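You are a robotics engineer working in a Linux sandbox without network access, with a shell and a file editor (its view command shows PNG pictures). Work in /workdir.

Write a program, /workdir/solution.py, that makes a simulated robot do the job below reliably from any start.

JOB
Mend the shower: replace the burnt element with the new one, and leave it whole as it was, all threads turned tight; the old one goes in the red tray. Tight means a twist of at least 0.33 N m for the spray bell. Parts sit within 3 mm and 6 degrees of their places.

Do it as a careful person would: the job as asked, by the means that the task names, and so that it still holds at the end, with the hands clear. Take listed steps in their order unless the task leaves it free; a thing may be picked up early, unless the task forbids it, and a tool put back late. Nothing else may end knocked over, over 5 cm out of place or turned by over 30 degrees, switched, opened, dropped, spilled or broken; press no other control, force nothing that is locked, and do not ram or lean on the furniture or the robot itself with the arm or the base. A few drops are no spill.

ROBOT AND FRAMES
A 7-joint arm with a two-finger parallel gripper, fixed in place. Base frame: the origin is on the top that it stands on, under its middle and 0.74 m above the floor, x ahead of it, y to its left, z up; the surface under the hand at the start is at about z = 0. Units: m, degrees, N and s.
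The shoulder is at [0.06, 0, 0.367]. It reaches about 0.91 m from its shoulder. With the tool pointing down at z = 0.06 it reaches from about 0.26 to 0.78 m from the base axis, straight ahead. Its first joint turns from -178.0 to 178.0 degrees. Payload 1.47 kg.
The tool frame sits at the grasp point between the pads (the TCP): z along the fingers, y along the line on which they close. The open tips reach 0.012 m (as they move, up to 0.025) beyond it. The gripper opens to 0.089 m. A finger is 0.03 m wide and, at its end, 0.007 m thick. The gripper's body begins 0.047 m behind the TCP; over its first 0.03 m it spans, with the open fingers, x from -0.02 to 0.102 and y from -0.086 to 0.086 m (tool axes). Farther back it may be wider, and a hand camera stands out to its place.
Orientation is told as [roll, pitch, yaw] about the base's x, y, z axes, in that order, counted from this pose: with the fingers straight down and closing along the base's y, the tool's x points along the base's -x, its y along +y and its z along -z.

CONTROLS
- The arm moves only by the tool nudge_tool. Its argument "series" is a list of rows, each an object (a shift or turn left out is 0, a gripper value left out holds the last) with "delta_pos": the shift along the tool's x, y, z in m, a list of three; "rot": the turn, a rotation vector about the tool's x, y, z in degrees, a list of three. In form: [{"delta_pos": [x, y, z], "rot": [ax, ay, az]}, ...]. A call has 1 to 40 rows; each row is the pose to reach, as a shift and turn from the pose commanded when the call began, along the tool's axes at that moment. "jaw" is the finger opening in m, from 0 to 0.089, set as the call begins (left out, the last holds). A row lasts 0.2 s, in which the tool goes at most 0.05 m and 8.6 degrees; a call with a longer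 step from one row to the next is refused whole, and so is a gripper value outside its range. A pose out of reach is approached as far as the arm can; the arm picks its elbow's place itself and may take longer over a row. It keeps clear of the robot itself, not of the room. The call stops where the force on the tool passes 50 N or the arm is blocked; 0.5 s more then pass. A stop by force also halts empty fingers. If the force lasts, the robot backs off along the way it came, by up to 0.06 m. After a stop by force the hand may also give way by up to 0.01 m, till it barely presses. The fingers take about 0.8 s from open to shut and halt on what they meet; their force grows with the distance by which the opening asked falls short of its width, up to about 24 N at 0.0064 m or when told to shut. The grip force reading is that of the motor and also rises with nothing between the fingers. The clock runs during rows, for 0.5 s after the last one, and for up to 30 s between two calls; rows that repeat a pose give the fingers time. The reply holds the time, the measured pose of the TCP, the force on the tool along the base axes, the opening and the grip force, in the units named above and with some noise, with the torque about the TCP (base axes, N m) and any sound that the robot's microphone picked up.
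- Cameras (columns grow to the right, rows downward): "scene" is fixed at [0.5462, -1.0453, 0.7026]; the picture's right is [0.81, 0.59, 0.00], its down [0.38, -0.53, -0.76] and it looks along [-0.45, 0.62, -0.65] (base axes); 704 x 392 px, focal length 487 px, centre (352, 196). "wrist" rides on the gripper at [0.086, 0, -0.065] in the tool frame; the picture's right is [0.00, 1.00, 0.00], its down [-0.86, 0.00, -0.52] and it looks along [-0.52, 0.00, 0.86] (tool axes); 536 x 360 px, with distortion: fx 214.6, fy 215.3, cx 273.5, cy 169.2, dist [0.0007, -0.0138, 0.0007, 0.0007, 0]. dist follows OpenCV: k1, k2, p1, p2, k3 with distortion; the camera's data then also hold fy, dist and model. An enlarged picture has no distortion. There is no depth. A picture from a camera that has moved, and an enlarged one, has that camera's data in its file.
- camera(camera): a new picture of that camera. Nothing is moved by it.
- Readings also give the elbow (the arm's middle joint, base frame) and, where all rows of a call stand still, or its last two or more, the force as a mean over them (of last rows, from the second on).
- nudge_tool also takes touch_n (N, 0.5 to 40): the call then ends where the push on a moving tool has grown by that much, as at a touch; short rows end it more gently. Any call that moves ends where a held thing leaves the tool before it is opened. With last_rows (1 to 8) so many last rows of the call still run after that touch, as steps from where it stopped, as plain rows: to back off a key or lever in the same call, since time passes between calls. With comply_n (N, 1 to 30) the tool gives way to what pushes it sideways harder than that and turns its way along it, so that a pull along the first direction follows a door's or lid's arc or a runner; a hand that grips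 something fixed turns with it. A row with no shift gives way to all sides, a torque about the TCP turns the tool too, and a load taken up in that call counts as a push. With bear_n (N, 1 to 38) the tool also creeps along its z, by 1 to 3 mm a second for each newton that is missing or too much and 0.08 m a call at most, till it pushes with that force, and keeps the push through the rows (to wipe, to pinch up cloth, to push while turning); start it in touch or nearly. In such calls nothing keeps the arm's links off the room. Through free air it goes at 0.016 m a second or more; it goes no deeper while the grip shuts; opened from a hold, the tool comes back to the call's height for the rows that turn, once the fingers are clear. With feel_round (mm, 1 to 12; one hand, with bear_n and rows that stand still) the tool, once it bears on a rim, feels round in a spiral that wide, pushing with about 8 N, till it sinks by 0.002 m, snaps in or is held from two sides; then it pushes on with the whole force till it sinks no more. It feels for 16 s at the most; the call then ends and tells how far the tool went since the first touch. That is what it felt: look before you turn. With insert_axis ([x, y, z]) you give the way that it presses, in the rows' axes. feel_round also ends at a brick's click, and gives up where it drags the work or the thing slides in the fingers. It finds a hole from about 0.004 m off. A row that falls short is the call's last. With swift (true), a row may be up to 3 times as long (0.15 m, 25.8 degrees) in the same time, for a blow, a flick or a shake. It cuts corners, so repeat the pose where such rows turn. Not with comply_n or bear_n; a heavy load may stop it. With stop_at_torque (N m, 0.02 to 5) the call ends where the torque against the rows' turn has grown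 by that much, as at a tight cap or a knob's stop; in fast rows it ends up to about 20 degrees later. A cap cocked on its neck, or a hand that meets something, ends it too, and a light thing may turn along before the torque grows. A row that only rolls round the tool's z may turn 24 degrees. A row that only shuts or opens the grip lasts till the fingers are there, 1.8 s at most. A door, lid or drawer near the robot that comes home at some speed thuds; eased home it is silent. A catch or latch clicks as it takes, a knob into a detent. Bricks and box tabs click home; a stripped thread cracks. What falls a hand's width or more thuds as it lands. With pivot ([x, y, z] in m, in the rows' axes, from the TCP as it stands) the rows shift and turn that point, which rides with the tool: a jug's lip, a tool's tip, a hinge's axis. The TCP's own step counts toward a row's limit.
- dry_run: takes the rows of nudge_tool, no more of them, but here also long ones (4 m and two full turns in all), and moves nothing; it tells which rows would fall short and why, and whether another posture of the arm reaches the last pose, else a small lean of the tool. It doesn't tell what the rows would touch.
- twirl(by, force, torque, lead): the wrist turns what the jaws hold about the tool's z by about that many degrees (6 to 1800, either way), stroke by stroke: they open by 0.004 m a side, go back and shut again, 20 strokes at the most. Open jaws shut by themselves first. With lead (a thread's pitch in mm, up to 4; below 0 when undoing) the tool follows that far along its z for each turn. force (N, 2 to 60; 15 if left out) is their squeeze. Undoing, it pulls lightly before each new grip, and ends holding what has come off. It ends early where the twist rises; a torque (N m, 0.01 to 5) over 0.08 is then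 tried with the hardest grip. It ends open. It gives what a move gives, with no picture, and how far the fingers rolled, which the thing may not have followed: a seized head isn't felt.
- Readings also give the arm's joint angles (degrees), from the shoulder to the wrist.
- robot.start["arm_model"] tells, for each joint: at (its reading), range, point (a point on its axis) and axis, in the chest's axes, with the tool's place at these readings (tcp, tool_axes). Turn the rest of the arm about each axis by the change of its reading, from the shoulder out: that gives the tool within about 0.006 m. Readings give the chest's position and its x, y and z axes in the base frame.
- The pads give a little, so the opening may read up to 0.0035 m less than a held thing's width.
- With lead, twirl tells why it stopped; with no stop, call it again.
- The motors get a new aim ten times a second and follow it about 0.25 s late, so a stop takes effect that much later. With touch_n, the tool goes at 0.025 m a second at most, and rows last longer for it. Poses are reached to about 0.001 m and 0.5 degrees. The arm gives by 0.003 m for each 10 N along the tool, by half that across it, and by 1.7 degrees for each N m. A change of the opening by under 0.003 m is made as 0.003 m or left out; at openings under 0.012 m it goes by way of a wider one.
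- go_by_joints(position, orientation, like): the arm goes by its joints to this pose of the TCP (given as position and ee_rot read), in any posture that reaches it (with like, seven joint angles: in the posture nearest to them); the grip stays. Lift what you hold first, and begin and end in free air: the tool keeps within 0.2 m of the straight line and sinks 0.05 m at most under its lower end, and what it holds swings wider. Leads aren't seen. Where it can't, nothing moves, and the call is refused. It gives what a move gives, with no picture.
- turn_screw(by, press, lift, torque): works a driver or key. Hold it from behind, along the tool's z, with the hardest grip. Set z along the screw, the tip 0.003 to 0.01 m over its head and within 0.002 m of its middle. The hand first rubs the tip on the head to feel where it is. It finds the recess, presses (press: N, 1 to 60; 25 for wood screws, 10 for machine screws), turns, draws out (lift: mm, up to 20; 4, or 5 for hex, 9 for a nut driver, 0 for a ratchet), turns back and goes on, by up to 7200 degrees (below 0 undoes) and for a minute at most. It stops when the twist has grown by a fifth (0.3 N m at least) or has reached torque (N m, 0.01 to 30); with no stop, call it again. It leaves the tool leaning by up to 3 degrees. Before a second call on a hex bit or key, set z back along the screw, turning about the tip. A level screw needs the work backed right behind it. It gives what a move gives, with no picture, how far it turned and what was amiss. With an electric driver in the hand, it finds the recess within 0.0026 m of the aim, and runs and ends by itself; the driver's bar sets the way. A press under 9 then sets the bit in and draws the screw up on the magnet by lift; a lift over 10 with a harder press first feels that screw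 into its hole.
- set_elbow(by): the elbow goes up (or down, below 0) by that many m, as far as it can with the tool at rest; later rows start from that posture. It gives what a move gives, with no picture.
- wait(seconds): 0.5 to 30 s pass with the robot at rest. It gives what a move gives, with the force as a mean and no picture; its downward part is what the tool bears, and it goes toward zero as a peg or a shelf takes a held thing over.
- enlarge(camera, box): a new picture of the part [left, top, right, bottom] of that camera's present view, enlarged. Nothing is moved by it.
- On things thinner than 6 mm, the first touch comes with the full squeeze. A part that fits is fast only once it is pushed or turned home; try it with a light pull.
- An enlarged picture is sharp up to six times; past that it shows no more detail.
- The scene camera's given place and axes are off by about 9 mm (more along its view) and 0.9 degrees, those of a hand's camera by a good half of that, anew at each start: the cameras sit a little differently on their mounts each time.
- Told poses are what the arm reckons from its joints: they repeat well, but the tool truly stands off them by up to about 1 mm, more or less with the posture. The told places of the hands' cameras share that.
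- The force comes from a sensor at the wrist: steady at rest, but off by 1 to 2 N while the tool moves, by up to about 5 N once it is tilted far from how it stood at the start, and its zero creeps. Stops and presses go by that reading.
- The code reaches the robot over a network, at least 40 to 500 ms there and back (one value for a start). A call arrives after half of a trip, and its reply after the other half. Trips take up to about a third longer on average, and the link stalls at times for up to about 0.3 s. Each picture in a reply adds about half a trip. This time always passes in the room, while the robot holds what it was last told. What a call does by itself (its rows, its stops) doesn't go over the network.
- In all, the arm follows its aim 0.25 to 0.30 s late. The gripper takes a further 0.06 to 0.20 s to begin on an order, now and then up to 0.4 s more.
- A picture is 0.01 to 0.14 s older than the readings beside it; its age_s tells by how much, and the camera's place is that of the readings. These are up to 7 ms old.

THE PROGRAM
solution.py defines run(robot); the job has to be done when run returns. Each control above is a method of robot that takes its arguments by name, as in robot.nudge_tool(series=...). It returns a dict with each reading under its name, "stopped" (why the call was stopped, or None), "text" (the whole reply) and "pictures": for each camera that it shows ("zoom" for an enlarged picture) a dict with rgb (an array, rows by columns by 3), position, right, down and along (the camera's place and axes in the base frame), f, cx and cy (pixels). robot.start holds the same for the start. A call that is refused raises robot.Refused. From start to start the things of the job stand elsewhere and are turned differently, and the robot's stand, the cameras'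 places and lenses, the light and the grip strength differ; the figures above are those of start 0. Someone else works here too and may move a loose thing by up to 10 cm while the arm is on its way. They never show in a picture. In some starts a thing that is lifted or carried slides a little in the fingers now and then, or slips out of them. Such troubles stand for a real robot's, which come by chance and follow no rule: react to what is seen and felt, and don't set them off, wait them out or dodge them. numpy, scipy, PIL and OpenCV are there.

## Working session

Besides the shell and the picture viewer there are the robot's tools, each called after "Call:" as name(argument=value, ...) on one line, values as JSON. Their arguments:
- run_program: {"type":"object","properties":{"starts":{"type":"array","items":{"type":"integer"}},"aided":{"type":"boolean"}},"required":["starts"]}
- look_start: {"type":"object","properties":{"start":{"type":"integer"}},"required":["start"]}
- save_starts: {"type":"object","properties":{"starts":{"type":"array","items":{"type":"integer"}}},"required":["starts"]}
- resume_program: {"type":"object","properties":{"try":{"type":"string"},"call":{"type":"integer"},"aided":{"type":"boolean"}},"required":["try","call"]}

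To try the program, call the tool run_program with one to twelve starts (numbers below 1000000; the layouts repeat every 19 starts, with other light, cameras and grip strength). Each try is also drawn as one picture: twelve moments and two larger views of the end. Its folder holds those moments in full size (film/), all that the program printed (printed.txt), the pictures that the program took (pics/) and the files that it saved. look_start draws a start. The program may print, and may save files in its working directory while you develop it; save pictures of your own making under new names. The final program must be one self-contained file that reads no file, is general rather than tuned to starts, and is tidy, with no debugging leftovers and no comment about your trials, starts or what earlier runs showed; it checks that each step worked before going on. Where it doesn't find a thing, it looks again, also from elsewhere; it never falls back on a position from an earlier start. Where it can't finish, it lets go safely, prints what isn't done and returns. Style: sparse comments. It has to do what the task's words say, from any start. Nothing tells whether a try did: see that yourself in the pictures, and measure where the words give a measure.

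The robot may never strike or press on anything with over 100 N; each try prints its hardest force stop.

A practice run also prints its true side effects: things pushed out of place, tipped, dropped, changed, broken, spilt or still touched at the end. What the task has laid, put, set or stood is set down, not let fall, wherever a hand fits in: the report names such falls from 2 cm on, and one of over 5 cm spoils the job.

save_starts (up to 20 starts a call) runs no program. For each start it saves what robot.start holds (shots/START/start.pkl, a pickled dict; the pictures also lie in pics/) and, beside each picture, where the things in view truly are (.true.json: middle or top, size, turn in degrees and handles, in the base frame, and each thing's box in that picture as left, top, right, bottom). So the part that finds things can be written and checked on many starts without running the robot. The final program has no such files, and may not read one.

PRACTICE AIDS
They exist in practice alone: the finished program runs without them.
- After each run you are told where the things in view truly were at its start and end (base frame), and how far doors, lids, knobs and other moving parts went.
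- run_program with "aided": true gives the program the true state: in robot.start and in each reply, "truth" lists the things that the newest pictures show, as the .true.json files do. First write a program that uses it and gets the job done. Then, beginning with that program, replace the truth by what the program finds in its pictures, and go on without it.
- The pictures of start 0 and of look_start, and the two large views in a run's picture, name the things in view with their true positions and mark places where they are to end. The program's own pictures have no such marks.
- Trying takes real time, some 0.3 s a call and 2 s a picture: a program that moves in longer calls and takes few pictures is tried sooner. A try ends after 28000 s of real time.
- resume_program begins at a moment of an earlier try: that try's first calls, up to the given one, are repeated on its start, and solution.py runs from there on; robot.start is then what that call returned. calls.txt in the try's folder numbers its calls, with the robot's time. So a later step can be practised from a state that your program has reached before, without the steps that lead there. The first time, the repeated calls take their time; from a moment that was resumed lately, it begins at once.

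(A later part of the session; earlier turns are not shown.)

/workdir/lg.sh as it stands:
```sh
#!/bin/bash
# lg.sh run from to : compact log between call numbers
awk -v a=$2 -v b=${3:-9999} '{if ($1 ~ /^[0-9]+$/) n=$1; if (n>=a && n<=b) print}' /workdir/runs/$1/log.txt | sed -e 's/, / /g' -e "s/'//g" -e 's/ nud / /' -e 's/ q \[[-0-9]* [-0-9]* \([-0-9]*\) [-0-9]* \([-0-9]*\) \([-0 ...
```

View /workdir/v/a.png

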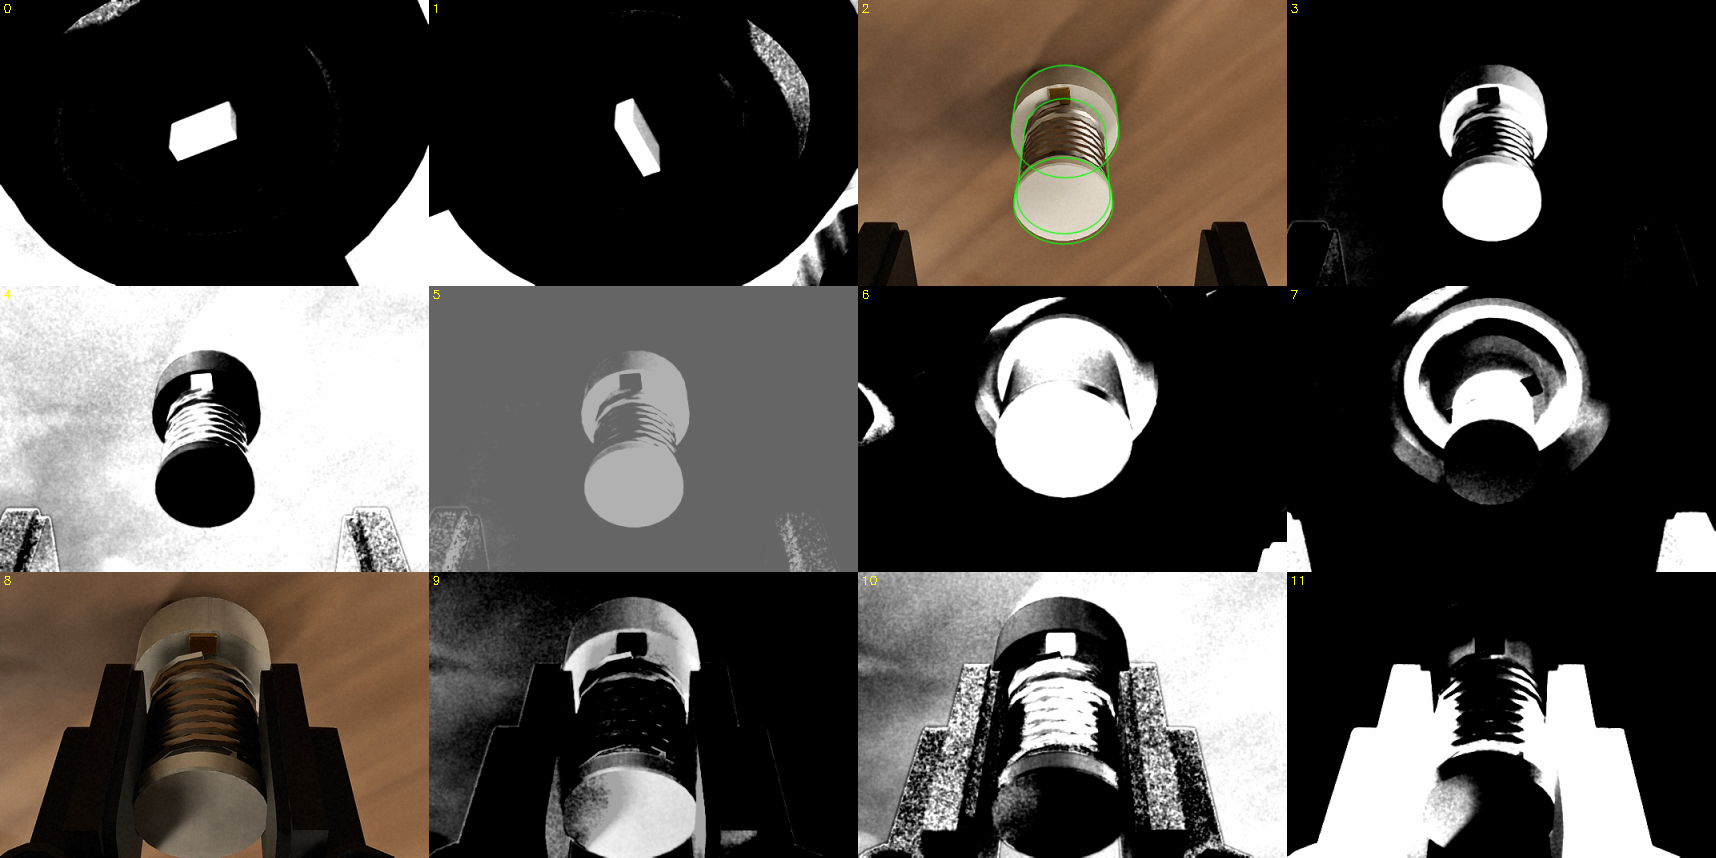

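```bash
cd /workdir && ls runs/014_start1 runs/014_start1/pics | tr '\n' ' '; echo; grep -n "enlarge" runs/014_start1/log.txt | tail -8; tail -3 runs/014_start1/calls.txt; grep -h "S [0-9]*: " runs/014_start0/log.txt | sed 's/.* S [0-9]*: //' | sort | uniq -c; ./lg.sh 014_start9 102 106 | grep -v "glance\|hover"
```

```text
runs/014_start1: calls.txt film film.png log.txt pics pics.pkl printed.txt solution.py  runs/014_start1/pics: 000_scene.json 000_scene.png 000_wrist.json 000_wrist.png 003_zoom.json 003_zoom.png 004_zoom.json 004_zoom.png 007_zoom.json 007_zoom.png 008_zoom.json 008_zoom.png 010_zoom.json 010_zoom.png 011_zoom.json 011_zoom.png 014_zoom.json 014_zoom.png 016_zoom.json 016_zoom.png 019_zoom.json 019_zoom.png 095_zoom.json 095_zoom.png 116_zoom.json 116_zoom.png 119_zoom.json 119_zoom.png 120_zoom.json 120_zoom.png 122_zoom.json 122_zoom.png 137_zoom.json 137_zoom.png 138_zoom.json 138_zoom.png 140_zoom.json 140_zoom.png 155_zoom.json 155_zoom.png 156_zoom.json 156_zoom.png 159_zoom.json 159_zoom.png 162_zoom.json 162_zoom.png 163_zoom.json 163_zoom.png 166_zoom.json 166_zoom.png 168_zoom.json 168_zoom.png 169_zoom.json 169_zoom.png 
262:126 enlarge {'camera': 'wrist', 'box': [0, 0, 536, 360]}
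267:127 enlarge {'camera': 'wrist', 'box': [200, 88, 359, 195]}
279:130 enlarge {'camera': 'wrist', 'box': [227, 146, 329, 215]}
287:132 enlarge {'camera': 'wrist', 'box': [0, 0, 536, 360]}
292:133 enlarge {'camera': 'wrist', 'box': [198, 88, 356, 195]}
304:136 enlarge {'camera': 'wrist', 'box': [228, 146, 330, 215]}
312:138 enlarge {'camera': 'wrist', 'box': [0, 0, 536, 360]}
317:139 enlarge {'camera': 'wrist', 'box': [197, 90, 355, 196]}
138 248.0 s enlarge
139 248.4 s enlarge
140 250.1 s nudge_tool
      1 the torque grew by the amount asked
     14 touch; the commanded pose now lies on the row's line, as far along as the tool got
102 194.8 7  [0.2213 -0.5481 0.1544] [0.1 0.0 106.4] F [-0.1 0.0 0.0] T 0.0 o 0.0884 q -12,9,45,-6 
103 enlarge {camera: wrist box: [0 0 536 360]}
<< fit_part (<new element [ 286.2 -567.5   24. ] t0 h-0>,0.8562)
<< fit_part (<new element [282.5 248.3  14.9] t96 h141>,0.3418)
>> inspect <new element [ 286.2 -567.5   24. ] t0 h-0>
104 enlarge {camera: wrist box: [121 53 295 170]}
<< fit_part (<new element [ 285.7 -568.    24. ] t0 h-0>,0.9410)
<< inspect <new element [ 285.7 -568.    24. ] t0 h-0>
<< find <new element [ 285.7 -568.    24. ] t0 h-0>
<< upright <new element [ 285.7 -568.    24. ] t0 h-0>
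>> take <new element [ 285.7 -568.    24. ] t0 h-0> .
>> tab_grasps <new element [ 285.7 -568.    24. ] t0 h-0>
<< tab_heading -62.2430
<< tab_grasps (<grasp w0.0245 o0.044 c0.00 spin6 lean0>,<grasp w0.0245 o0.044 c0.00 spin-174 lean0>)
>> travel ([ 0.2857 -0.568   0.099 ],.)
105 197.9 7  [0.2852 -0.5671 0.0991] [0.1 -0.1 117.7] F [-0.2 0.1 0.0] T 0.0 o 0.0884 q -8,8,44,-11 
>> inspect <new element [ 285.7 -568.    24. ] t0 h-0>
106 enlarge {camera: wrist box: [167 110 372 248]}
<< fit_part (<new element [ 286.2 -569.    24. ] t0 h-0>,0.9311)
<< inspect <new element [ 286.2 -569.    24. ] t0 h-0>
>> tab_grasps <new element [ 286.2 -569.    24. ] t0 h-0>
<< tab_heading -61.0711
<< tab_grasps (<grasp w0.0245 o0.044 c0.00 spin7 lean0>,<grasp w0.0245 o0.044 c0.00 spin-173 lean0>)
>> close_on <new element [ 286.2 -569.    24. ] t0 h-0> <grasp w0.0245 o0.044 c0.00 spin7 lean0>
```

```bash
cd /workdir && ls && cat build.sh && wc -l src/*.py && cat src/a_geometry.py src/b_vision.py
```

```text
base.py
build.sh
cal.py
cal2.py
cal3.py
core.py
dv.py
exp.py
fixes.pkl
geo.py
geo2.py
geo3.py
lg.sh
mont.py
old
pics
runs
shots
show.sh
solution.py
src
st.py
start0
t_find.py
t_leaf.py
t_leaf2.py
t_scene.py
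t_small.py
t_tones.py
v
vis.py
#!/bin/bash
cd /workdir; cat src/[a-e]_*.py > core.py
if [ "$1" = final ]; then cp core.py solution.py; else cat core.py src/z_dev.py $1 > solution.py; fi
python3 -c "import solution" && wc -l core.py
  244 src/a_geometry.py
  168 src/b_vision.py
  145 src/c_find.py
  170 src/d_arm.py
  578 src/e_job.py
   65 src/z_dev.py
 1370 total
"""Mend the shower: bell and cover off, burnt element into the tray, new element in, close up."""
import contextlib
import functools
import itertools
from dataclasses import dataclass

import cv2
import numpy as np
from scipy.optimize import least_squares
from scipy.spatial.transform import Rotation

UP = np.array([0.0, 0.0, 1.0])
SHOULDER = np.array([0.06, 0.0, 0.367])
WRIST_REACH = 0.635
OPEN = 0.089

SEAT = 0.062
NECK_TOP = 0.078
BLADE_TOP = 0.072
TRAY_FLOOR = 0.004
LEAD = 0.003
TWIST_WANTED, TWIST_ENOUGH = 0.47, 0.40


class Setback(Exception):
    """A step didn't work out; it can be tried again after a new look."""


class Slipped(Setback):
    def __init__(self, part):
        super().__init__(f"the {part.kind.name} slipped out of the fingers")
        self.part = part


# ---------------------------------------------------------------- geometry

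def wrap(angle, period=360.0):
    return (angle + period / 2) % period - period / 2


def turned(axis, angle):
    return Rotation.from_rotvec(np.multiply(axis, angle), degrees=True).as_matrix()


def direction(heading, tilt=90.0):
    h, t = np.radians([heading, tilt])
    return np.array([np.cos(h) * np.sin(t), np.sin(h) * np.sin(t), np.cos(t)])


def heading_of(vector):
    return np.degrees(np.arctan2(vector[1], vector[0]))


def outward(point):
    return heading_of(point[:2] - SHOULDER[:2])


def at_height(point, z):
    return np.array([point[0], point[1], z])


def apart(a, b):
    return np.hypot(a[0] - b[0], a[1] - b[1])


def tool_axes(heading, pitch=0.0, roll=0.0):
    """Fingers down with the camera towards heading; pitch swings the fingers that way."""
    return turned(UP, heading) @ turned([1, 0, 0], 180 + roll) @ turned([0, 1, 0], pitch)


def lean_and_heading(axes):
    """Splits the tool's axes into a lean (a rotation vector) and the heading it has when upright."""
    pivot = np.cross(-UP, axes[:, 2])
    size = np.linalg.norm(pivot)
    lean = pivot / max(size, 1e-9) * np.degrees(np.arctan2(size, -axes[2, 2]))
    return lean, heading_of(turned(lean, -1) @ axes[:, 0])


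def spin_of(position, axes):
    """How far the wrist is turned from the middle of its range."""
    return wrap(lean_and_heading(axes)[1] - outward(position))


def angle_between(a, b):
    return np.degrees(np.arccos(np.clip((np.trace(a.T @ b) - 1) / 2, -1, 1)))


class Box:
    SIGNS = np.array(list(itertools.product((-1, 1), repeat=3)))

    def __init__(self, origin, axes, spans, tone=None):
        spans = np.array(spans, float)
        self.centre = origin + axes @ spans.mean(1)
        self.axes, self.half, self.tone = axes, np.abs(spans[:, 1] - spans[:, 0]) / 2, tone

    def outline(self):
        if self.half.max() > 0.1:
            return self.skin(0.03)
        return self.centre + (self.SIGNS * self.half) @ self.axes.T

    def skin(self, spacing):
        ticks = [np.linspace(-1, 1, int(np.ceil(2 * h / spacing)) + 1) for h in self.half]
        grid = np.stack(np.meshgrid(*ticks), -1).reshape(-1, 3)
        return self.centre + (grid[np.abs(grid).max(1) == 1] * self.half) @ self.axes.T

    def distance(self, points):
        excess = np.abs((points - self.centre) @ self.axes) - self.half
        return np.linalg.norm(np.maximum(excess, 0), axis=-1) + np.minimum(excess.max(-1), 0)


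class Cone:
    CIRCLE = np.array([direction(h)[:2] for h in range(0, 360, 10)])

    def __init__(self, origin, axis, low, high, low_radius, high_radius, tone=None):
        self.origin, self.axis, self.tone = origin, axis, tone
        self.ends, self.radii = (low, high), (low_radius, high_radius)

    def outline(self):
        x, y, z = self.axis
        h = np.arctan2(y, x)
        ring = self.CIRCLE @ [[-np.sin(h), np.cos(h), 0],
                              [np.cos(h) * z, np.sin(h) * z, -np.hypot(x, y)]]
        return np.vstack([self.origin + self.axis * end + radius * ring
                          for end, radius in zip(self.ends, self.radii)])

    def distance(self, points):
        offset = points - self.origin
        along = offset @ self.axis
        side = np.sqrt(np.maximum((offset ** 2).sum(-1) - along ** 2, 0))
        side -= np.interp(along, self.ends, self.radii)
        end = np.maximum(self.ends[0] - along, along - self.ends[1])
        return np.hypot(np.maximum(side, 0), np.maximum(end, 0)) + np.minimum(np.maximum(side, end), 0)


@dataclass(frozen=True)
class Kind:
    """A round part. Sections run from the foot up: (low, high, radius, radius, tone)."""
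    name: str
    tone: str
    sections: tuple
    lying_tilt: float
    width: float        # where it is gripped from above
    grip_depth: float   # of the fingertips below its top
    waist: float        # height at which it is gripped to be turned over
    holds: tuple        # (height, width) of the grips across it as it lies, the best first

    @property
    def length(self):
        return self.sections[-1][1]

    @property
    def radius(self):
        return self.sections[0][2]


def element_kind(name, body, coil):
    sections = ((0, 0.0135, 0.016, 0.016, body), (0.0135, 0.0445, 0.012, 0.012, coil),
                (0.0445, 0.048, 0.0125, 0.0125, body))
    holds = ((0.033, 0.0245), (0.039, 0.0245), (0.006, 0.032), (0.046, 0.0245), (0, 0.032), (-0.006, 0.032))
    return Kind(name, body, sections, 95.5, 0.0245, 0.024, 0.026, holds)


NEW = element_kind("new element", "white", "metal")
BURNT = element_kind("burnt element", "charred", "charred")
COVER = Kind("cover", "black", ((0, 0.056, 0.023, 0.023, "black"),), 90.0, 0.0455, 0.025, 0.028,
             ((0.028, 0.0455), (0.012, 0.0455), (0.044, 0.0455), (0, 0.0455), (0.056, 0.0455)))
BELL = Kind("spray bell", "white",
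            ((0, 0.018, 0.0505, 0.0505, "white"), (0.018, 0.066, 0.049, 0.027, "white"),
             (0.066, 0.084, 0.0263, 0.0263, "blue"), (0.084, 0.086, 0.025, 0.025, "white")),
            109.0, 0.0525, 0.016, 0.08, ((0.085, 0.0525), (0.089, 0.0525)))


class Part:
    """A round part at some place; its axis runs from the foot to the top."""

    def __init__(self, kind, centre, axis=UP):
        self.kind, self.centre, self.axis = kind, np.array(centre, float), axis
        self.foot = self.centre - axis * kind.length / 2
        self.top = self.centre + axis * kind.length / 2
        self.tilt = np.degrees(np.arccos(np.clip(axis[2], -1, 1)))
        self.pieces = [Cone(self.foot, axis, *section) for section in kind.sections]

    @classmethod
    def resting(cls, kind, place, tilt=0.0, heading=0.0, floor=0.0):
        axis = direction(heading, tilt)
        lowest = min((end - kind.length / 2) * axis[2] - radius * np.hypot(*axis[:2])
                     for s in kind.sections for end, radius in zip(s[:2], s[2:4]))
        return cls(kind, at_height(place, floor - lowest), axis)

    def carried(self, start, end):
        """Where the part is once the hand that holds it has gone from one pose to another."""
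        turn = end[1] @ start[1].T
        return Part(self.kind, end[0] + turn @ (self.centre - start[0]), turn @ self.axis)

    def seen_from(self, view):
        return self.pieces if (view.position - self.centre) @ self.axis > 0 else self.pieces[::-1]


class Tray:
    def __init__(self, x, y, heading):
        self.centre, self.axes = np.array([x, y, 0.0]), turned(UP, heading)
        self.pieces = [Box(self.centre, self.axes, [(-0.059, 0.059), (-0.049, 0.049), (0, 0.022)], "red")]


def block_pieces(centre, heading):
    """The block under the shower, with its lugs, the wires and the pipe."""
    axes = turned(UP, heading)
    return [Box(centre, axes, [(-0.093, 0.093), (-0.012, 0.012), (0, 0.005)]),
            Box(centre, axes, [(-0.07, 0.07), (-0.06, 0.06), (0, 0.024)], "tan"),
            Box(centre, axes, [(0.012, 0.055), (0.04, 0.097), (0, 0.04)]),
            Cone(centre + 0.045 * UP, axes[:, 1], 0.04, 0.094, 0.011, 0.011, "white")]


def body_pieces(centre):
    return [Cone(centre, UP, 0.024, SEAT, 0.051, 0.051), Cone(centre, UP, SEAT, NECK_TOP, 0.042, 0.042)]


def leaflet_pieces(x, y, heading):
    """The leaflet's leaning face and the foot behind it; heading runs along its lower edge."""
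    axes = turned(UP, heading)
    edge = np.array([x, y, 0.0])
    return [Box(edge, axes, [(-0.21, 0.21), (0.02, 0.19), (0, 0.02)]),
            Box(edge, axes @ turned([1, 0, 0], 61), [(-0.21, 0.21), (0, 0.304), (-0.003, 0)], "paper")]


STAND = [Cone(np.zeros(3), UP, 0, 0.11, 0.22, 0.22), Cone(np.zeros(3), UP, 0.11, 0.45, 0.14, 0.14)]


def tip_reach(opening):
    """How far the fingertips stand beyond the TCP."""
    return np.sqrt(0.055 ** 2 - (opening / 2 - 0.009) ** 2) - 0.0299


def finger_pieces(position, axes, opening):
    tip, inner = tip_reach(opening), opening / 2
    steps = ((0, 0.02, 0.007), (0.02, 0.045, 0.015), (0.045, 0.08, 0.042))
    return [Box(position, axes, [(-0.015, 0.015), (side * inner, side * (inner + thick)), (tip - back, tip - front)])
            for side in (-1, 1) for front, back, thick in steps]


def palm_piece(position, axes):
    return Box(position, axes, [(-0.0375, 0.0375), (-0.052, 0.052), (-0.15, -0.055)])


# ---------------------------------------------------------------- pictures

def ramp(value, low, high):
    return np.clip((value - low) / (high - low) * 2 - 1, -1, 1)


class View:
    """A picture with its camera's place. Colours are judged against the table's."""

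    def __init__(self, picture, position, axes, hand=()):
        self.rgb = picture["rgb"]
        self.focal = np.array([picture["f"], picture.get("fy", picture["f"])])
        self.middle = np.array([picture["cx"], picture["cy"]]) - 0.5
        self.size = np.array(self.rgb.shape[1::-1])
        self.told = np.array(position, float), np.array(axes, float)
        self.position, self.axes = self.told
        self.hand = list(hand)
        self.tones = {}

    def corrected(self, fix):
        self.position = self.told[0] + fix[:3] @ self.told[1]
        self.axes = Rotation.from_rotvec(fix[3:]).as_matrix() @ self.told[1]
        return self

    def depth(self, points):
        return (points - self.position) @ self.axes[2]

    def project(self, points):
        local = (points - self.position) @ self.axes.T
        return self.middle + self.focal * local[..., :2] / np.maximum(local[..., 2:], 1e-3)

    def on_level(self, pixels, z):
        flat = (np.asarray(pixels, float) - self.middle) / self.focal
        rays = flat @ self.axes[:2] + self.axes[2]
        return self.position + rays * (z - self.position[2]) / np.minimum(rays[..., 2:], -1e-3)

    def scale(self, point):
        return self.focal[0] / max(self.depth(point), 0.02)

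    def within_reach(self):
        """The pixels that look at the level of the table where the arm works."""
        places = self.on_level(np.dstack(np.meshgrid(*map(np.arange, self.size))), 0)
        reach = np.linalg.norm((places - SHOULDER)[..., :2], axis=-1)
        return (reach > 0.3) & (reach < 0.8)

    def log_colours(self):
        red, green, blue = cv2.split(np.log(cv2.GaussianBlur(self.rgb.astype(np.float32), (0, 0), 0.8) + 6))
        return np.dstack([red - green, blue - green, green])

    def table_colour(self, within):
        """The commonest warm colour among the pixels chosen."""
        colours = self.log_colours()[within]
        colours = colours[colours[:, 0] - colours[:, 1] > 0.25]
        counts, reds, blues = np.histogram2d(*colours[:, :2].T, 60, [(-0.2, 1.0), (-1.0, 0.2)])
        i, j = np.unravel_index(cv2.GaussianBlur(counts, (0, 0), 1.5).argmax(), counts.shape)
        return np.median(colours[np.hypot(*(colours[:, :2] - [reds[i], blues[j]]).T) < 0.08], 0)

    def judge(self, table):
        """Maps from -1 to 1 of how far each pixel looks like each tone."""
        red, blue, light = cv2.split(self.log_colours() - np.float32(table))
        grey, hue = (blue - red) / 0.63, red + 0.9 * blue
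        plain = (np.abs(grey) < 0.25) & (np.abs(hue) < 0.06)
        if plain.mean() > 0.15:
            light = light - np.clip(np.median(light[plain]), -0.5, 0.5)
            grey = grey - np.median(grey[plain])
        pale = np.minimum(ramp(grey, 0.15, 0.5), ramp(-np.abs(hue), -0.3, -0.15))
        bright = np.minimum(ramp(grey + 0.6 * light, 0.45, 0.95), pale)
        black = ramp(grey - light, 0.9, 1.5)
        paper = np.minimum(ramp(np.minimum(grey, 1) + light, 1.1, 1.4), ramp(-np.abs(hue), -0.16, -0.06))
        self.tones = {
            "white": np.minimum(0.65 * pale + 0.35 * bright, ramp(light, -1.3, -0.7)),
            "paper": np.maximum(cv2.morphologyEx(paper, cv2.MORPH_CLOSE, np.ones((5, 5))), -0.3),
            "metal": 0.1 + 0.3 * pale,
            "black": black,
            "charred": np.maximum(black, np.minimum(pale, ramp(-light, -0.4, 0.0))),
            "blue": ramp(grey, 1.0, 1.4),
            "red": ramp(hue, 0.15, 0.35),
            "tan": np.minimum(ramp(0.1 * light - hue, 0.03, 0.11), ramp(-grey, -0.7, -0.4)),
            "brass": ramp(-grey, -0.5, 0.0),
            "table": np.minimum(ramp(-np.abs(grey + 0.1), -0.7, -0.5), ramp(-np.abs(hue), -0.16, -0.1))}
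        return self

    def hull(self, piece):
        points = piece.outline()
        points = points[self.depth(points) > 0.015]
        return cv2.convexHull(self.project(points).astype(np.float32))[:, 0] if len(points) else None

    def covered(self, pieces, margin=0.0):
        mask = np.zeros(self.rgb.shape[:2], np.uint8)
        for piece in pieces:
            hull = self.hull(piece)
            if hull is not None:
                corners = np.round(hull).astype(np.int32)
                cv2.fillConvexPoly(mask, corners, 1)
                rim = int(2 * margin * self.scale(piece.outline().mean(0)))
                cv2.polylines(mask, [corners], True, 1, int(np.clip(rim, 1, 40)))
        return mask > 0


class Evidence:
    """What a view says about an outline, leaving out the pixels that known things explain."""

    def __init__(self, view, known=(), margin=0.003):
        self.view = view
        self.open = ~(view.covered(known, margin) | view.covered(view.hand, 0.002))
        self.tones = {name: tone * self.open for name, tone in view.tones.items()}

    def draw(self, pieces, border=0):
        """The pieces' numbers, painted in their order, and the part of the picture that they fill."""
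        hulls = [self.view.hull(piece) for piece in pieces]
        seen = [hull for hull in hulls if hull is not None] or [np.zeros((1, 2))]
        low = np.clip(np.vstack(seen).min(0) - border, 0, self.view.size - 1).astype(int)
        high = np.clip(np.vstack(seen).max(0) + border + 2, low + 1, self.view.size).astype(int)
        labels = np.zeros((high - low)[::-1], np.uint8)
        for number, hull in enumerate(hulls, 1):
            if hull is not None:
                cv2.fillConvexPoly(labels, np.round((hull - low) * 16).astype(np.int32), number, shift=4)
        return labels, np.s_[low[1]:high[1], low[0]:high[0]]

    def score(self, pieces):
        labels, window = self.draw(pieces)
        return sum(float(self.tones[piece.tone][window][labels == number].sum())
                   for number, piece in enumerate(pieces, 1) if piece.tone)

    def match(self, pieces, tone):
        """Near 1 where the tone fills the outline and ends there."""
        border = max(2, int(0.004 * self.view.scale(pieces[0].outline().mean(0))))
        labels, window = self.draw(pieces, border)
        inside = np.isin(labels, [n for n, piece in enumerate(pieces, 1) if piece.tone == tone])
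        around = (cv2.distanceTransform(np.uint8(labels == 0), cv2.DIST_L2, 3) <= border) & (labels == 0)
        if inside.sum() < 20 or not around.any():
            return 0.0
        whole = cv2.contourArea(cv2.convexHull(np.vstack([self.view.hull(piece) for piece in pieces])))
        values = self.tones[tone][window]
        return float(values[inside].mean() - values[around].mean()) / 2 * min(1, 1.3 * (labels > 0).sum() / whole)

    def blobs(self, tone, z, least, most):
        """Places at height z of the patches of a tone whose area lies between least and most."""
        _, _, stats, middles = cv2.connectedComponentsWithStats(np.uint8(self.tones[tone] > 0))
        places = self.view.on_level(middles[1:], z)
        areas = stats[1:, 4] * (self.view.depth(places) / self.view.focal[0]) ** 2
        near = np.hypot(*(places - SHOULDER)[:, :2].T) < 1.0
        return list(places[near & (areas > least) & (areas < most) & (stats[1:, 4] > 8)])


def fit(shape, starts, steps, evidences, halvings=4, keep=1):
    """The values at which shape(values) covers most of its tones, by a pattern search."""
    def score(values):
        pieces = shape(values)
        return sum(evidence.score(pieces) for evidence in evidences)

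    moves = [move for move in itertools.product((-1, 0, 1), repeat=len(steps)) if 0 < np.abs(move).sum() <= 2]
    moves = np.array(sorted(moves, key=lambda move: np.abs(move).sum())) * steps
    results = []
    for values in sorted(np.array(starts, float), key=score)[-keep:]:
        best = score(values)
        for level in range(halvings):
            for _ in range(8):
                before = best
                for move in moves / 2 ** level:
                    if (trial := score(values + move)) > best:
                        values, best = values + move, trial
                if best == before:
                    break
        results.append((best, values))
    return max(results, key=lambda result: result[0])[::-1]
```

```bash
cd /workdir && cat src/c_find.py src/d_arm.py
```

```text
# ---------------------------------------------------------------- finding things

def fit_part(kind, evidence, place, floor=0.0, halvings=4):
    """The resting pose near a place that suits the picture best, and how well it matches."""
    view, results = evidence.view, []
    step = kind.radius / 4
    for tilt in (0.0, kind.lying_tilt, 180.0):
        def part(values):
            return Part.resting(kind, values, tilt, values[-1], floor)

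        if tilt % 180:
            starts = [[*(place + direction(heading) * shift * kind.length)[:2], heading]
                      for heading in range(0, 360, 30) for shift in (-0.4, 0, 0.35)]
            steps, keep = [step, step, 12], 3
        else:
            starts = [(place + direction(heading) * shift * kind.radius)[:2]
                      for heading in range(0, 360, 90) for shift in (0, 1)]
            steps, keep = [step, step], 1
        values, score = fit(lambda v: part(v).seen_from(view), starts, steps, [evidence], halvings, keep)
        results.append((score - abs(score) * 0.03 * (tilt == 180), part(values)))
    best = max(results, key=lambda result: result[0])[1]
    return best, evidence.match(best.seen_from(view), kind.tone)


def spot_parts(kind, evidence, near, floor=0.0):
    """Likely poses of a part in a wide picture, the likeliest first."""
    area = 2 * kind.radius * kind.length
    places = evidence.blobs(kind.tone, floor + kind.radius, 0.1 * area, 3 * area)
    places.sort(key=lambda place: apart(place, near))
    found = [fit_part(kind, evidence, place, floor, 3) for place in places[:5]]
    return sorted((f for f in found if f[1] > 0.3), key=lambda f: 0.5 * apart(f[0].centre, near) - f[1])


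def spot_tray(evidence):
    found = []
    for place in evidence.blobs("red", 0.011, 0.003, 0.03):
        starts = [[*place[:2], heading] for heading in range(0, 180, 30)]
        tray = Tray(*fit(lambda v: Tray(*v).pieces, starts, [0.008, 0.008, 10], [evidence], 3)[0])
        found.append((tray, evidence.match(tray.pieces, "red")))
    return max(found, key=lambda f: f[1], default=(None, 0.0))


def spot_showers(evidence, hints=()):
    """Places where a white bell with a blue nozzle stands on the shower, the likeliest first."""
    def bell(values):
        return Part.resting(BELL, values, floor=SEAT).pieces

    found = []
    for place in [*hints, *evidence.blobs("blue", 0.137, 0.0001, 0.004), *evidence.blobs("white", 0.1, 0.004, 0.02)]:
        values, _ = fit(bell, [place[:2]], [0.012, 0.012], [evidence], 3)
        labels, window = evidence.draw(bell(values))
        if (labels == 3).any() and all(apart(values, other) > 0.03 for _, other in found):
            blue = evidence.tones["blue"][window][labels == 3].mean()
            found.append((evidence.match(bell(values), "white") + 0.2 * blue, at_height(values, 0)))
    return [place for match, place in sorted(found, key=lambda f: -f[0]) if match > 0.3]


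def fit_block(centre, evidences):
    starts = [[heading] for heading in range(0, 360, 10)]
    return fit(lambda v: block_pieces(centre, v[0]), starts, [4], evidences, 3)[0][0]


def fit_leaflet(centre, evidences):
    starts = [[*(centre + direction(h + 90) * gap + direction(h) * aside)[:2], h]
              for h in range(0, 360, 20) for gap in (0.13, 0.25) for aside in (-0.15, 0, 0.15)]
    values, score = fit(lambda v: leaflet_pieces(*v)[1:], starts, [0.03, 0.03, 6], evidences, 4, 5)
    return leaflet_pieces(*values) if score > 2000 else []


def fit_blade(centre, evidence):
    """Middle and heading of the brass contact in the empty seat, and how well they match."""
    def blade(values):
        axes = turned(UP, values[2])
        return [Box(at_height(values, 0), axes, [(-0.007, 0.007), (-0.0021, 0.0021), (SEAT, 0.070)], "brass"),
                Box(at_height(values, 0), axes, [(-0.007, 0.007), (-0.001, 0.001), (SEAT, BLADE_TOP)], "brass")]

    starts = [[*centre[:2], heading] for heading in range(0, 180, 15)]
    values, _ = fit(blade, starts, [0.0008, 0.0008, 6], [evidence])
    return at_height(values, 0), values[2], evidence.match(blade(values), "brass")


def tab_heading(element, evidence):
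    """Heading of the upright element's brass tab that is nearer to the camera, or None."""
    def with_tabs(values):
        axes = turned(UP, values[0])
        tabs = [Box(element.foot, axes, [(side * 0.0122, side * 0.0158), (-0.003, 0.003), (0.0135, 0.0148)], "brass")
                for side in (-1, 1)]
        return tabs + [Cone(element.foot, element.axis, 0.015, NEW.length, 0.0125, 0.0128)]

    facing = heading_of(evidence.view.position - element.foot)
    (heading,), _ = fit(with_tabs, [[facing + a] for a in range(-90, 90, 6)], [3], [evidence], 3)
    labels, window = evidence.draw(with_tabs([heading]))
    seen = evidence.tones["brass"][window][(labels == 1) | (labels == 2)]
    return heading if len(seen) > 20 and seen.mean() > 0.1 else None


HOLE_PITCH = 0.0048
HOLES = np.array([k * HOLE_PITCH * np.exp(2j * np.pi * j / (6 * k)) for k in range(1, 5) for j in range(6 * k)])


def spray_holes(view, face):
    """Pixels of the bell's holes, their places in its pattern, and the pattern's turn in radians."""
    mm = view.scale(face) / 1000
    grey = cv2.GaussianBlur(view.rgb[..., 1].astype(np.float32), (0, 0), 0.7)
    kernel = cv2.getStructuringElement(cv2.MORPH_ELLIPSE, (int(3.2 * mm) | 1,) * 2)
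    dark = grey < 0.68 * cv2.morphologyEx(grey, cv2.MORPH_CLOSE, kernel)
    _, _, stats, middles = cv2.connectedComponentsWithStats(np.uint8(dark))
    area = stats[:, 4] / mm ** 2
    pixels = middles[(area > 0.3) & (area < 3) & (stats[:, 2:4].max(1) < 2.6 * mm)]
    spots = view.on_level(pixels, face[2]) @ [1, 1j, 0]
    among = ((np.abs(spots[:, None] - spots) < 0.0075).sum(1) >= 3) & (np.abs(spots - face @ [1, 1j, 0]) < 0.036)
    pixels, spots = pixels[among], spots[among]
    if len(spots) < 25:
        raise Setback("the spray holes aren't seen")
    ticks = np.arange(-0.005, 0.0051, 0.0005)
    centres = np.median(spots.real) + 1j * np.median(spots.imag) + (ticks[:, None] + 1j * ticks).ravel()
    rings = np.abs(spots - centres[:, None]) / HOLE_PITCH
    centre = centres[np.exp(-((rings - np.clip(rings.round(), 1, 4)) / 0.15) ** 2).sum(1).argmax()]
    turns = np.radians(np.arange(0, 60, 1.5))
    misses = np.abs((spots - centre)[None, :, None] - np.exp(1j * turns)[:, None, None] * HOLES)
    best = np.exp(-(misses.min(2) / 0.001) ** 2).sum(1).argmax()
    matched = misses[best].min(1) < 0.0018
    if matched.sum() < 25:
        raise Setback("the spray holes don't form their pattern")
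    return pixels[matched], HOLES[misses[best].argmin(1)][matched], turns[best]


def calibrate(views, face, fix):
    """The camera's mounting error and the place of the bell's face, from views all round it."""
    found = [spray_holes(view.corrected(fix), face) for view in views]
    first = found[0][2]
    patterns = [holes * np.exp(1j * np.pi / 3 * np.round((turn - first) * 3 / np.pi)) for _, holes, turn in found]

    def misses(x):
        errors = np.concatenate([
            view.corrected(x[:6]).on_level(pixels, face[2]) @ [1, 1j, 0] - x[6] - 1j * x[7] - pattern * np.exp(1j * x[8])
            for view, (pixels, _, _), pattern in zip(views, found, patterns)]) * 1000
        return np.r_[errors.real, errors.imag, x[:3] / 0.005, x[3:6] / 0.003]

    result = least_squares(misses, np.r_[fix, face[:2], first], x_scale=0.001)
    if np.sqrt(np.mean(result.fun ** 2)) > 0.6:
        raise Setback("the views of the bell don't agree")
    return result.x[:6], at_height(result.x[6:8], face[2])


# ---------------------------------------------------------------- the arm

EYE = np.array([0.086, 0.0, -0.065])
EYE_AXES = np.array([[0, 1, 0], [-1, 0, 0], [0, 0, 1.0]]) @ turned([0, 1, 0], 31.15)
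ORIGIN = np.zeros(3), np.eye(3)


@functools.cache
def hand_points(opening):
    """Points on the hand in the tool frame, and the margin that each is to keep."""
    fingers = np.vstack([piece.skin(0.008) for piece in finger_pieces(*ORIGIN, opening)])
    body = np.vstack([piece.skin(0.018) for piece in (
        palm_piece(*ORIGIN),
        Box(*ORIGIN, [(0.04, 0.103), (-0.025, 0.025), (-0.1, -0.05)]),
        Box(*ORIGIN, [(-0.04, 0.04), (-0.04, 0.04), (-0.27, -0.15)]))])
    return np.vstack([fingers, body]), np.r_[np.zeros(len(fingers)), np.full(len(body), 0.005)]


def forearm(position, axes):
    """Points from the wrist joint to the elbow, or None if the pose is out of reach."""
    flange = position - 0.247 * axes[:, 2]
    inward = SHOULDER - flange
    inward -= axes[:, 2] * (inward @ axes[:, 2])
    wrist = flange + 0.076 * inward / np.linalg.norm(inward)
    span = np.linalg.norm(wrist - SHOULDER)
    if not 0.22 < span < WRIST_REACH or apart(position, SHOULDER) < 0.24:
        return None
    ahead = (wrist - SHOULDER) / span
    above = UP - ahead * ahead[2]
    along = (span ** 2 + 0.298 ** 2 - 0.351 ** 2) / (2 * span)
    elbow = SHOULDER + ahead * along + above / np.linalg.norm(above) * np.sqrt(0.298 ** 2 - along ** 2)
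    return np.linspace(wrist, elbow, 8)


def distance_to(pieces, points):
    return np.min([piece.distance(points) for piece in pieces], 0)


def clearance(pose, opening, obstacles, part=None):
    """The least gap between the obstacles and the arm with the part that it holds; -1 out of reach."""
    links = forearm(*pose)
    points, margins = hand_points(round(opening, 3))
    points = pose[0] + points @ pose[1].T
    if links is None or points[:, 2].min() < 0.002:
        return -1.0
    cargo = [piece.outline()[::2] for piece in part.pieces] if part else []
    points = np.vstack([points, links[:5], *cargo])
    margins = np.r_[margins, np.full(5, 0.065), np.zeros(sum(map(len, cargo)))]
    return float((distance_to(obstacles + STAND, points) - margins).min())


def path(start, end, step=0.035, turn=8.0, spin=None):
    """Poses along a straight line on which the wrist stays within its range."""
    (lean0, heading0), (lean1, _) = lean_and_heading(start[1]), lean_and_heading(end[1])
    spin0 = spin_of(*start) if spin is None else spin
    swing = wrap(outward(end[0]) - outward(start[0])) + spin_of(*end) - spin0
    count = int(max(np.linalg.norm(end[0] - start[0]) / step, np.hypot(swing, np.linalg.norm(lean1 - lean0)) / turn)) + 1
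    return [(start[0] + (end[0] - start[0]) * t, turned(lean0 + (lean1 - lean0) * t, 1) @ tool_axes(heading0 + swing * t))
            for t in np.arange(1, count + 1) / count]


class Arm:
    def __init__(self, robot):
        self.robot = robot
        self.cargo, self.width = None, 0.0
        self.fix = np.zeros(6)
        self.table = None
        self.lens = robot.start["pictures"]["wrist"]
        self.read(robot.start)
        self.aim = self.pose

    def read(self, reply):
        self.position = np.array(reply["position"], float)
        self.axes = Rotation.from_euler("xyz", reply["ee_rot"], degrees=True).as_matrix() @ np.diag([-1.0, 1, -1])
        self.force = np.array(reply.get("mean force", reply["wrist_force"]), float)
        self.twist = reply["torque"][2]
        self.opening = reply["opening"]
        self.last_joint = reply["joint angles"][6]
        self.stopped = reply["stopped"]
        self.text = reply["text"]

    @property
    def pose(self):
        return self.position, self.axes

    @property
    def spin(self):
        return wrap(spin_of(*self.aim) + self.last_joint) - self.last_joint

    def held(self, pose=None):
        return self.cargo and self.cargo.carried(ORIGIN, pose or self.pose)

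    def nudge(self, steps, rest=1, **options):
        """Runs (shift, turn) rows; raises if the arm is stopped unasked or loses what it holds."""
        rows = [{"delta_pos": list(map(float, shift)), "rot": list(map(float, turn))} for shift, turn in steps]
        self.read(self.robot.nudge_tool(series=rows + rows[-1:] * rest, **options))
        (start, axes), (shift, turn) = self.aim, steps[-1]
        self.aim = start + axes @ shift, axes @ turned(turn, 1)
        short = "out of reach" in self.text
        if self.stopped or short:
            self.aim = self.pose
        if self.cargo and (self.opening < self.width - 0.006 or "left the tool" in self.text):
            part, self.cargo = self.held(), None
            raise Slipped(part)
        if short or self.stopped and not options:
            raise Setback(f"the arm didn't get where it was sent: {self.stopped or 'out of reach'}")

    def follow(self, poses, **options):
        for first in range(0, len(poses), 20):
            start, axes = self.aim
            self.nudge([((position - start) @ axes, Rotation.from_matrix(axes.T @ turn).as_rotvec(degrees=True))
                        for position, turn in poses[first:first + 20]], **options)
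            if self.stopped:
                return

    def move(self, pose, step=0.035, **options):
        self.follow(path(self.aim, pose, step, spin=self.spin), **options)

    def shift(self, vector, step=0.02, rest=1, **options):
        count = int(np.linalg.norm(vector) / step) + 1
        self.nudge([(vector @ self.aim[1] * i / count, np.zeros(3)) for i in range(1, count + 1)], rest, **options)

    def feel(self, vector, force=3.0):
        """Goes on by the vector till something is touched; tells whether it was."""
        self.shift(vector, 0.003, rest=0, touch_n=force)
        return bool(self.stopped)

    def roll(self, angle, per_row=20.0, lead=0.0, **options):
        """Turns clockwise as seen from above, sinking by the lead with each turn."""
        count = int(abs(angle) / per_row) + 1
        self.nudge([(UP * lead * a / 360, UP * a) for a in np.arange(1, count + 1) * angle / count], **options)

    def jaw(self, opening):
        self.cargo = None
        if abs(opening - self.opening) > 0.002:
            self.shift(np.zeros(3), rest=0, jaw=float(np.clip(opening, 0, OPEN)))

    def grip(self, part, width):
        self.jaw(0)
        if abs(self.opening - width) > 0.004:
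            self.jaw(width + 0.02)
            raise Setback(f"the fingers didn't close on the {part.kind.name}")
        part = part.carried(self.pose, ORIGIN)
        self.cargo, self.width = Part(part.kind, part.centre * [1, 0, 1], part.axis), self.opening

    def view(self, picture):
        axes = np.array([picture[name] for name in ("right", "down", "along")], float)
        position = self.position + EYE @ EYE_AXES.T @ axes
        hand = finger_pieces(*self.pose, self.opening) + [palm_piece(*self.pose)]
        return View(picture, position, axes, hand + (self.held().pieces if self.cargo else [])).corrected(self.fix)

    def look(self, point=None, size=None):
        """The wrist camera's whole view, or the part round a point that is size metres high."""
        whole = np.array(self.lens["rgb"].shape[1::-1])
        low, high = np.zeros(2), whole
        if point is not None:
            eye = View(self.lens, self.position + self.axes @ EYE, EYE_AXES @ self.axes.T).corrected(self.fix)
            half = np.minimum(size / 2 * eye.scale(point) * whole / whole[1], whole / 2)
            middle = np.clip(eye.project(point), half, whole - half)
            low, high = middle - half, middle + half
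        reply = self.robot.enlarge(camera="wrist", box=[int(round(x)) for x in (*low, *high)])
        view = self.view(reply["pictures"]["zoom"])
        return view if self.table is None else view.judge(self.table)


def scene_view(picture):
    view = View(picture, picture["position"], [picture[name] for name in ("right", "down", "along")])
    return view.judge(view.table_colour(view.within_reach()))
```

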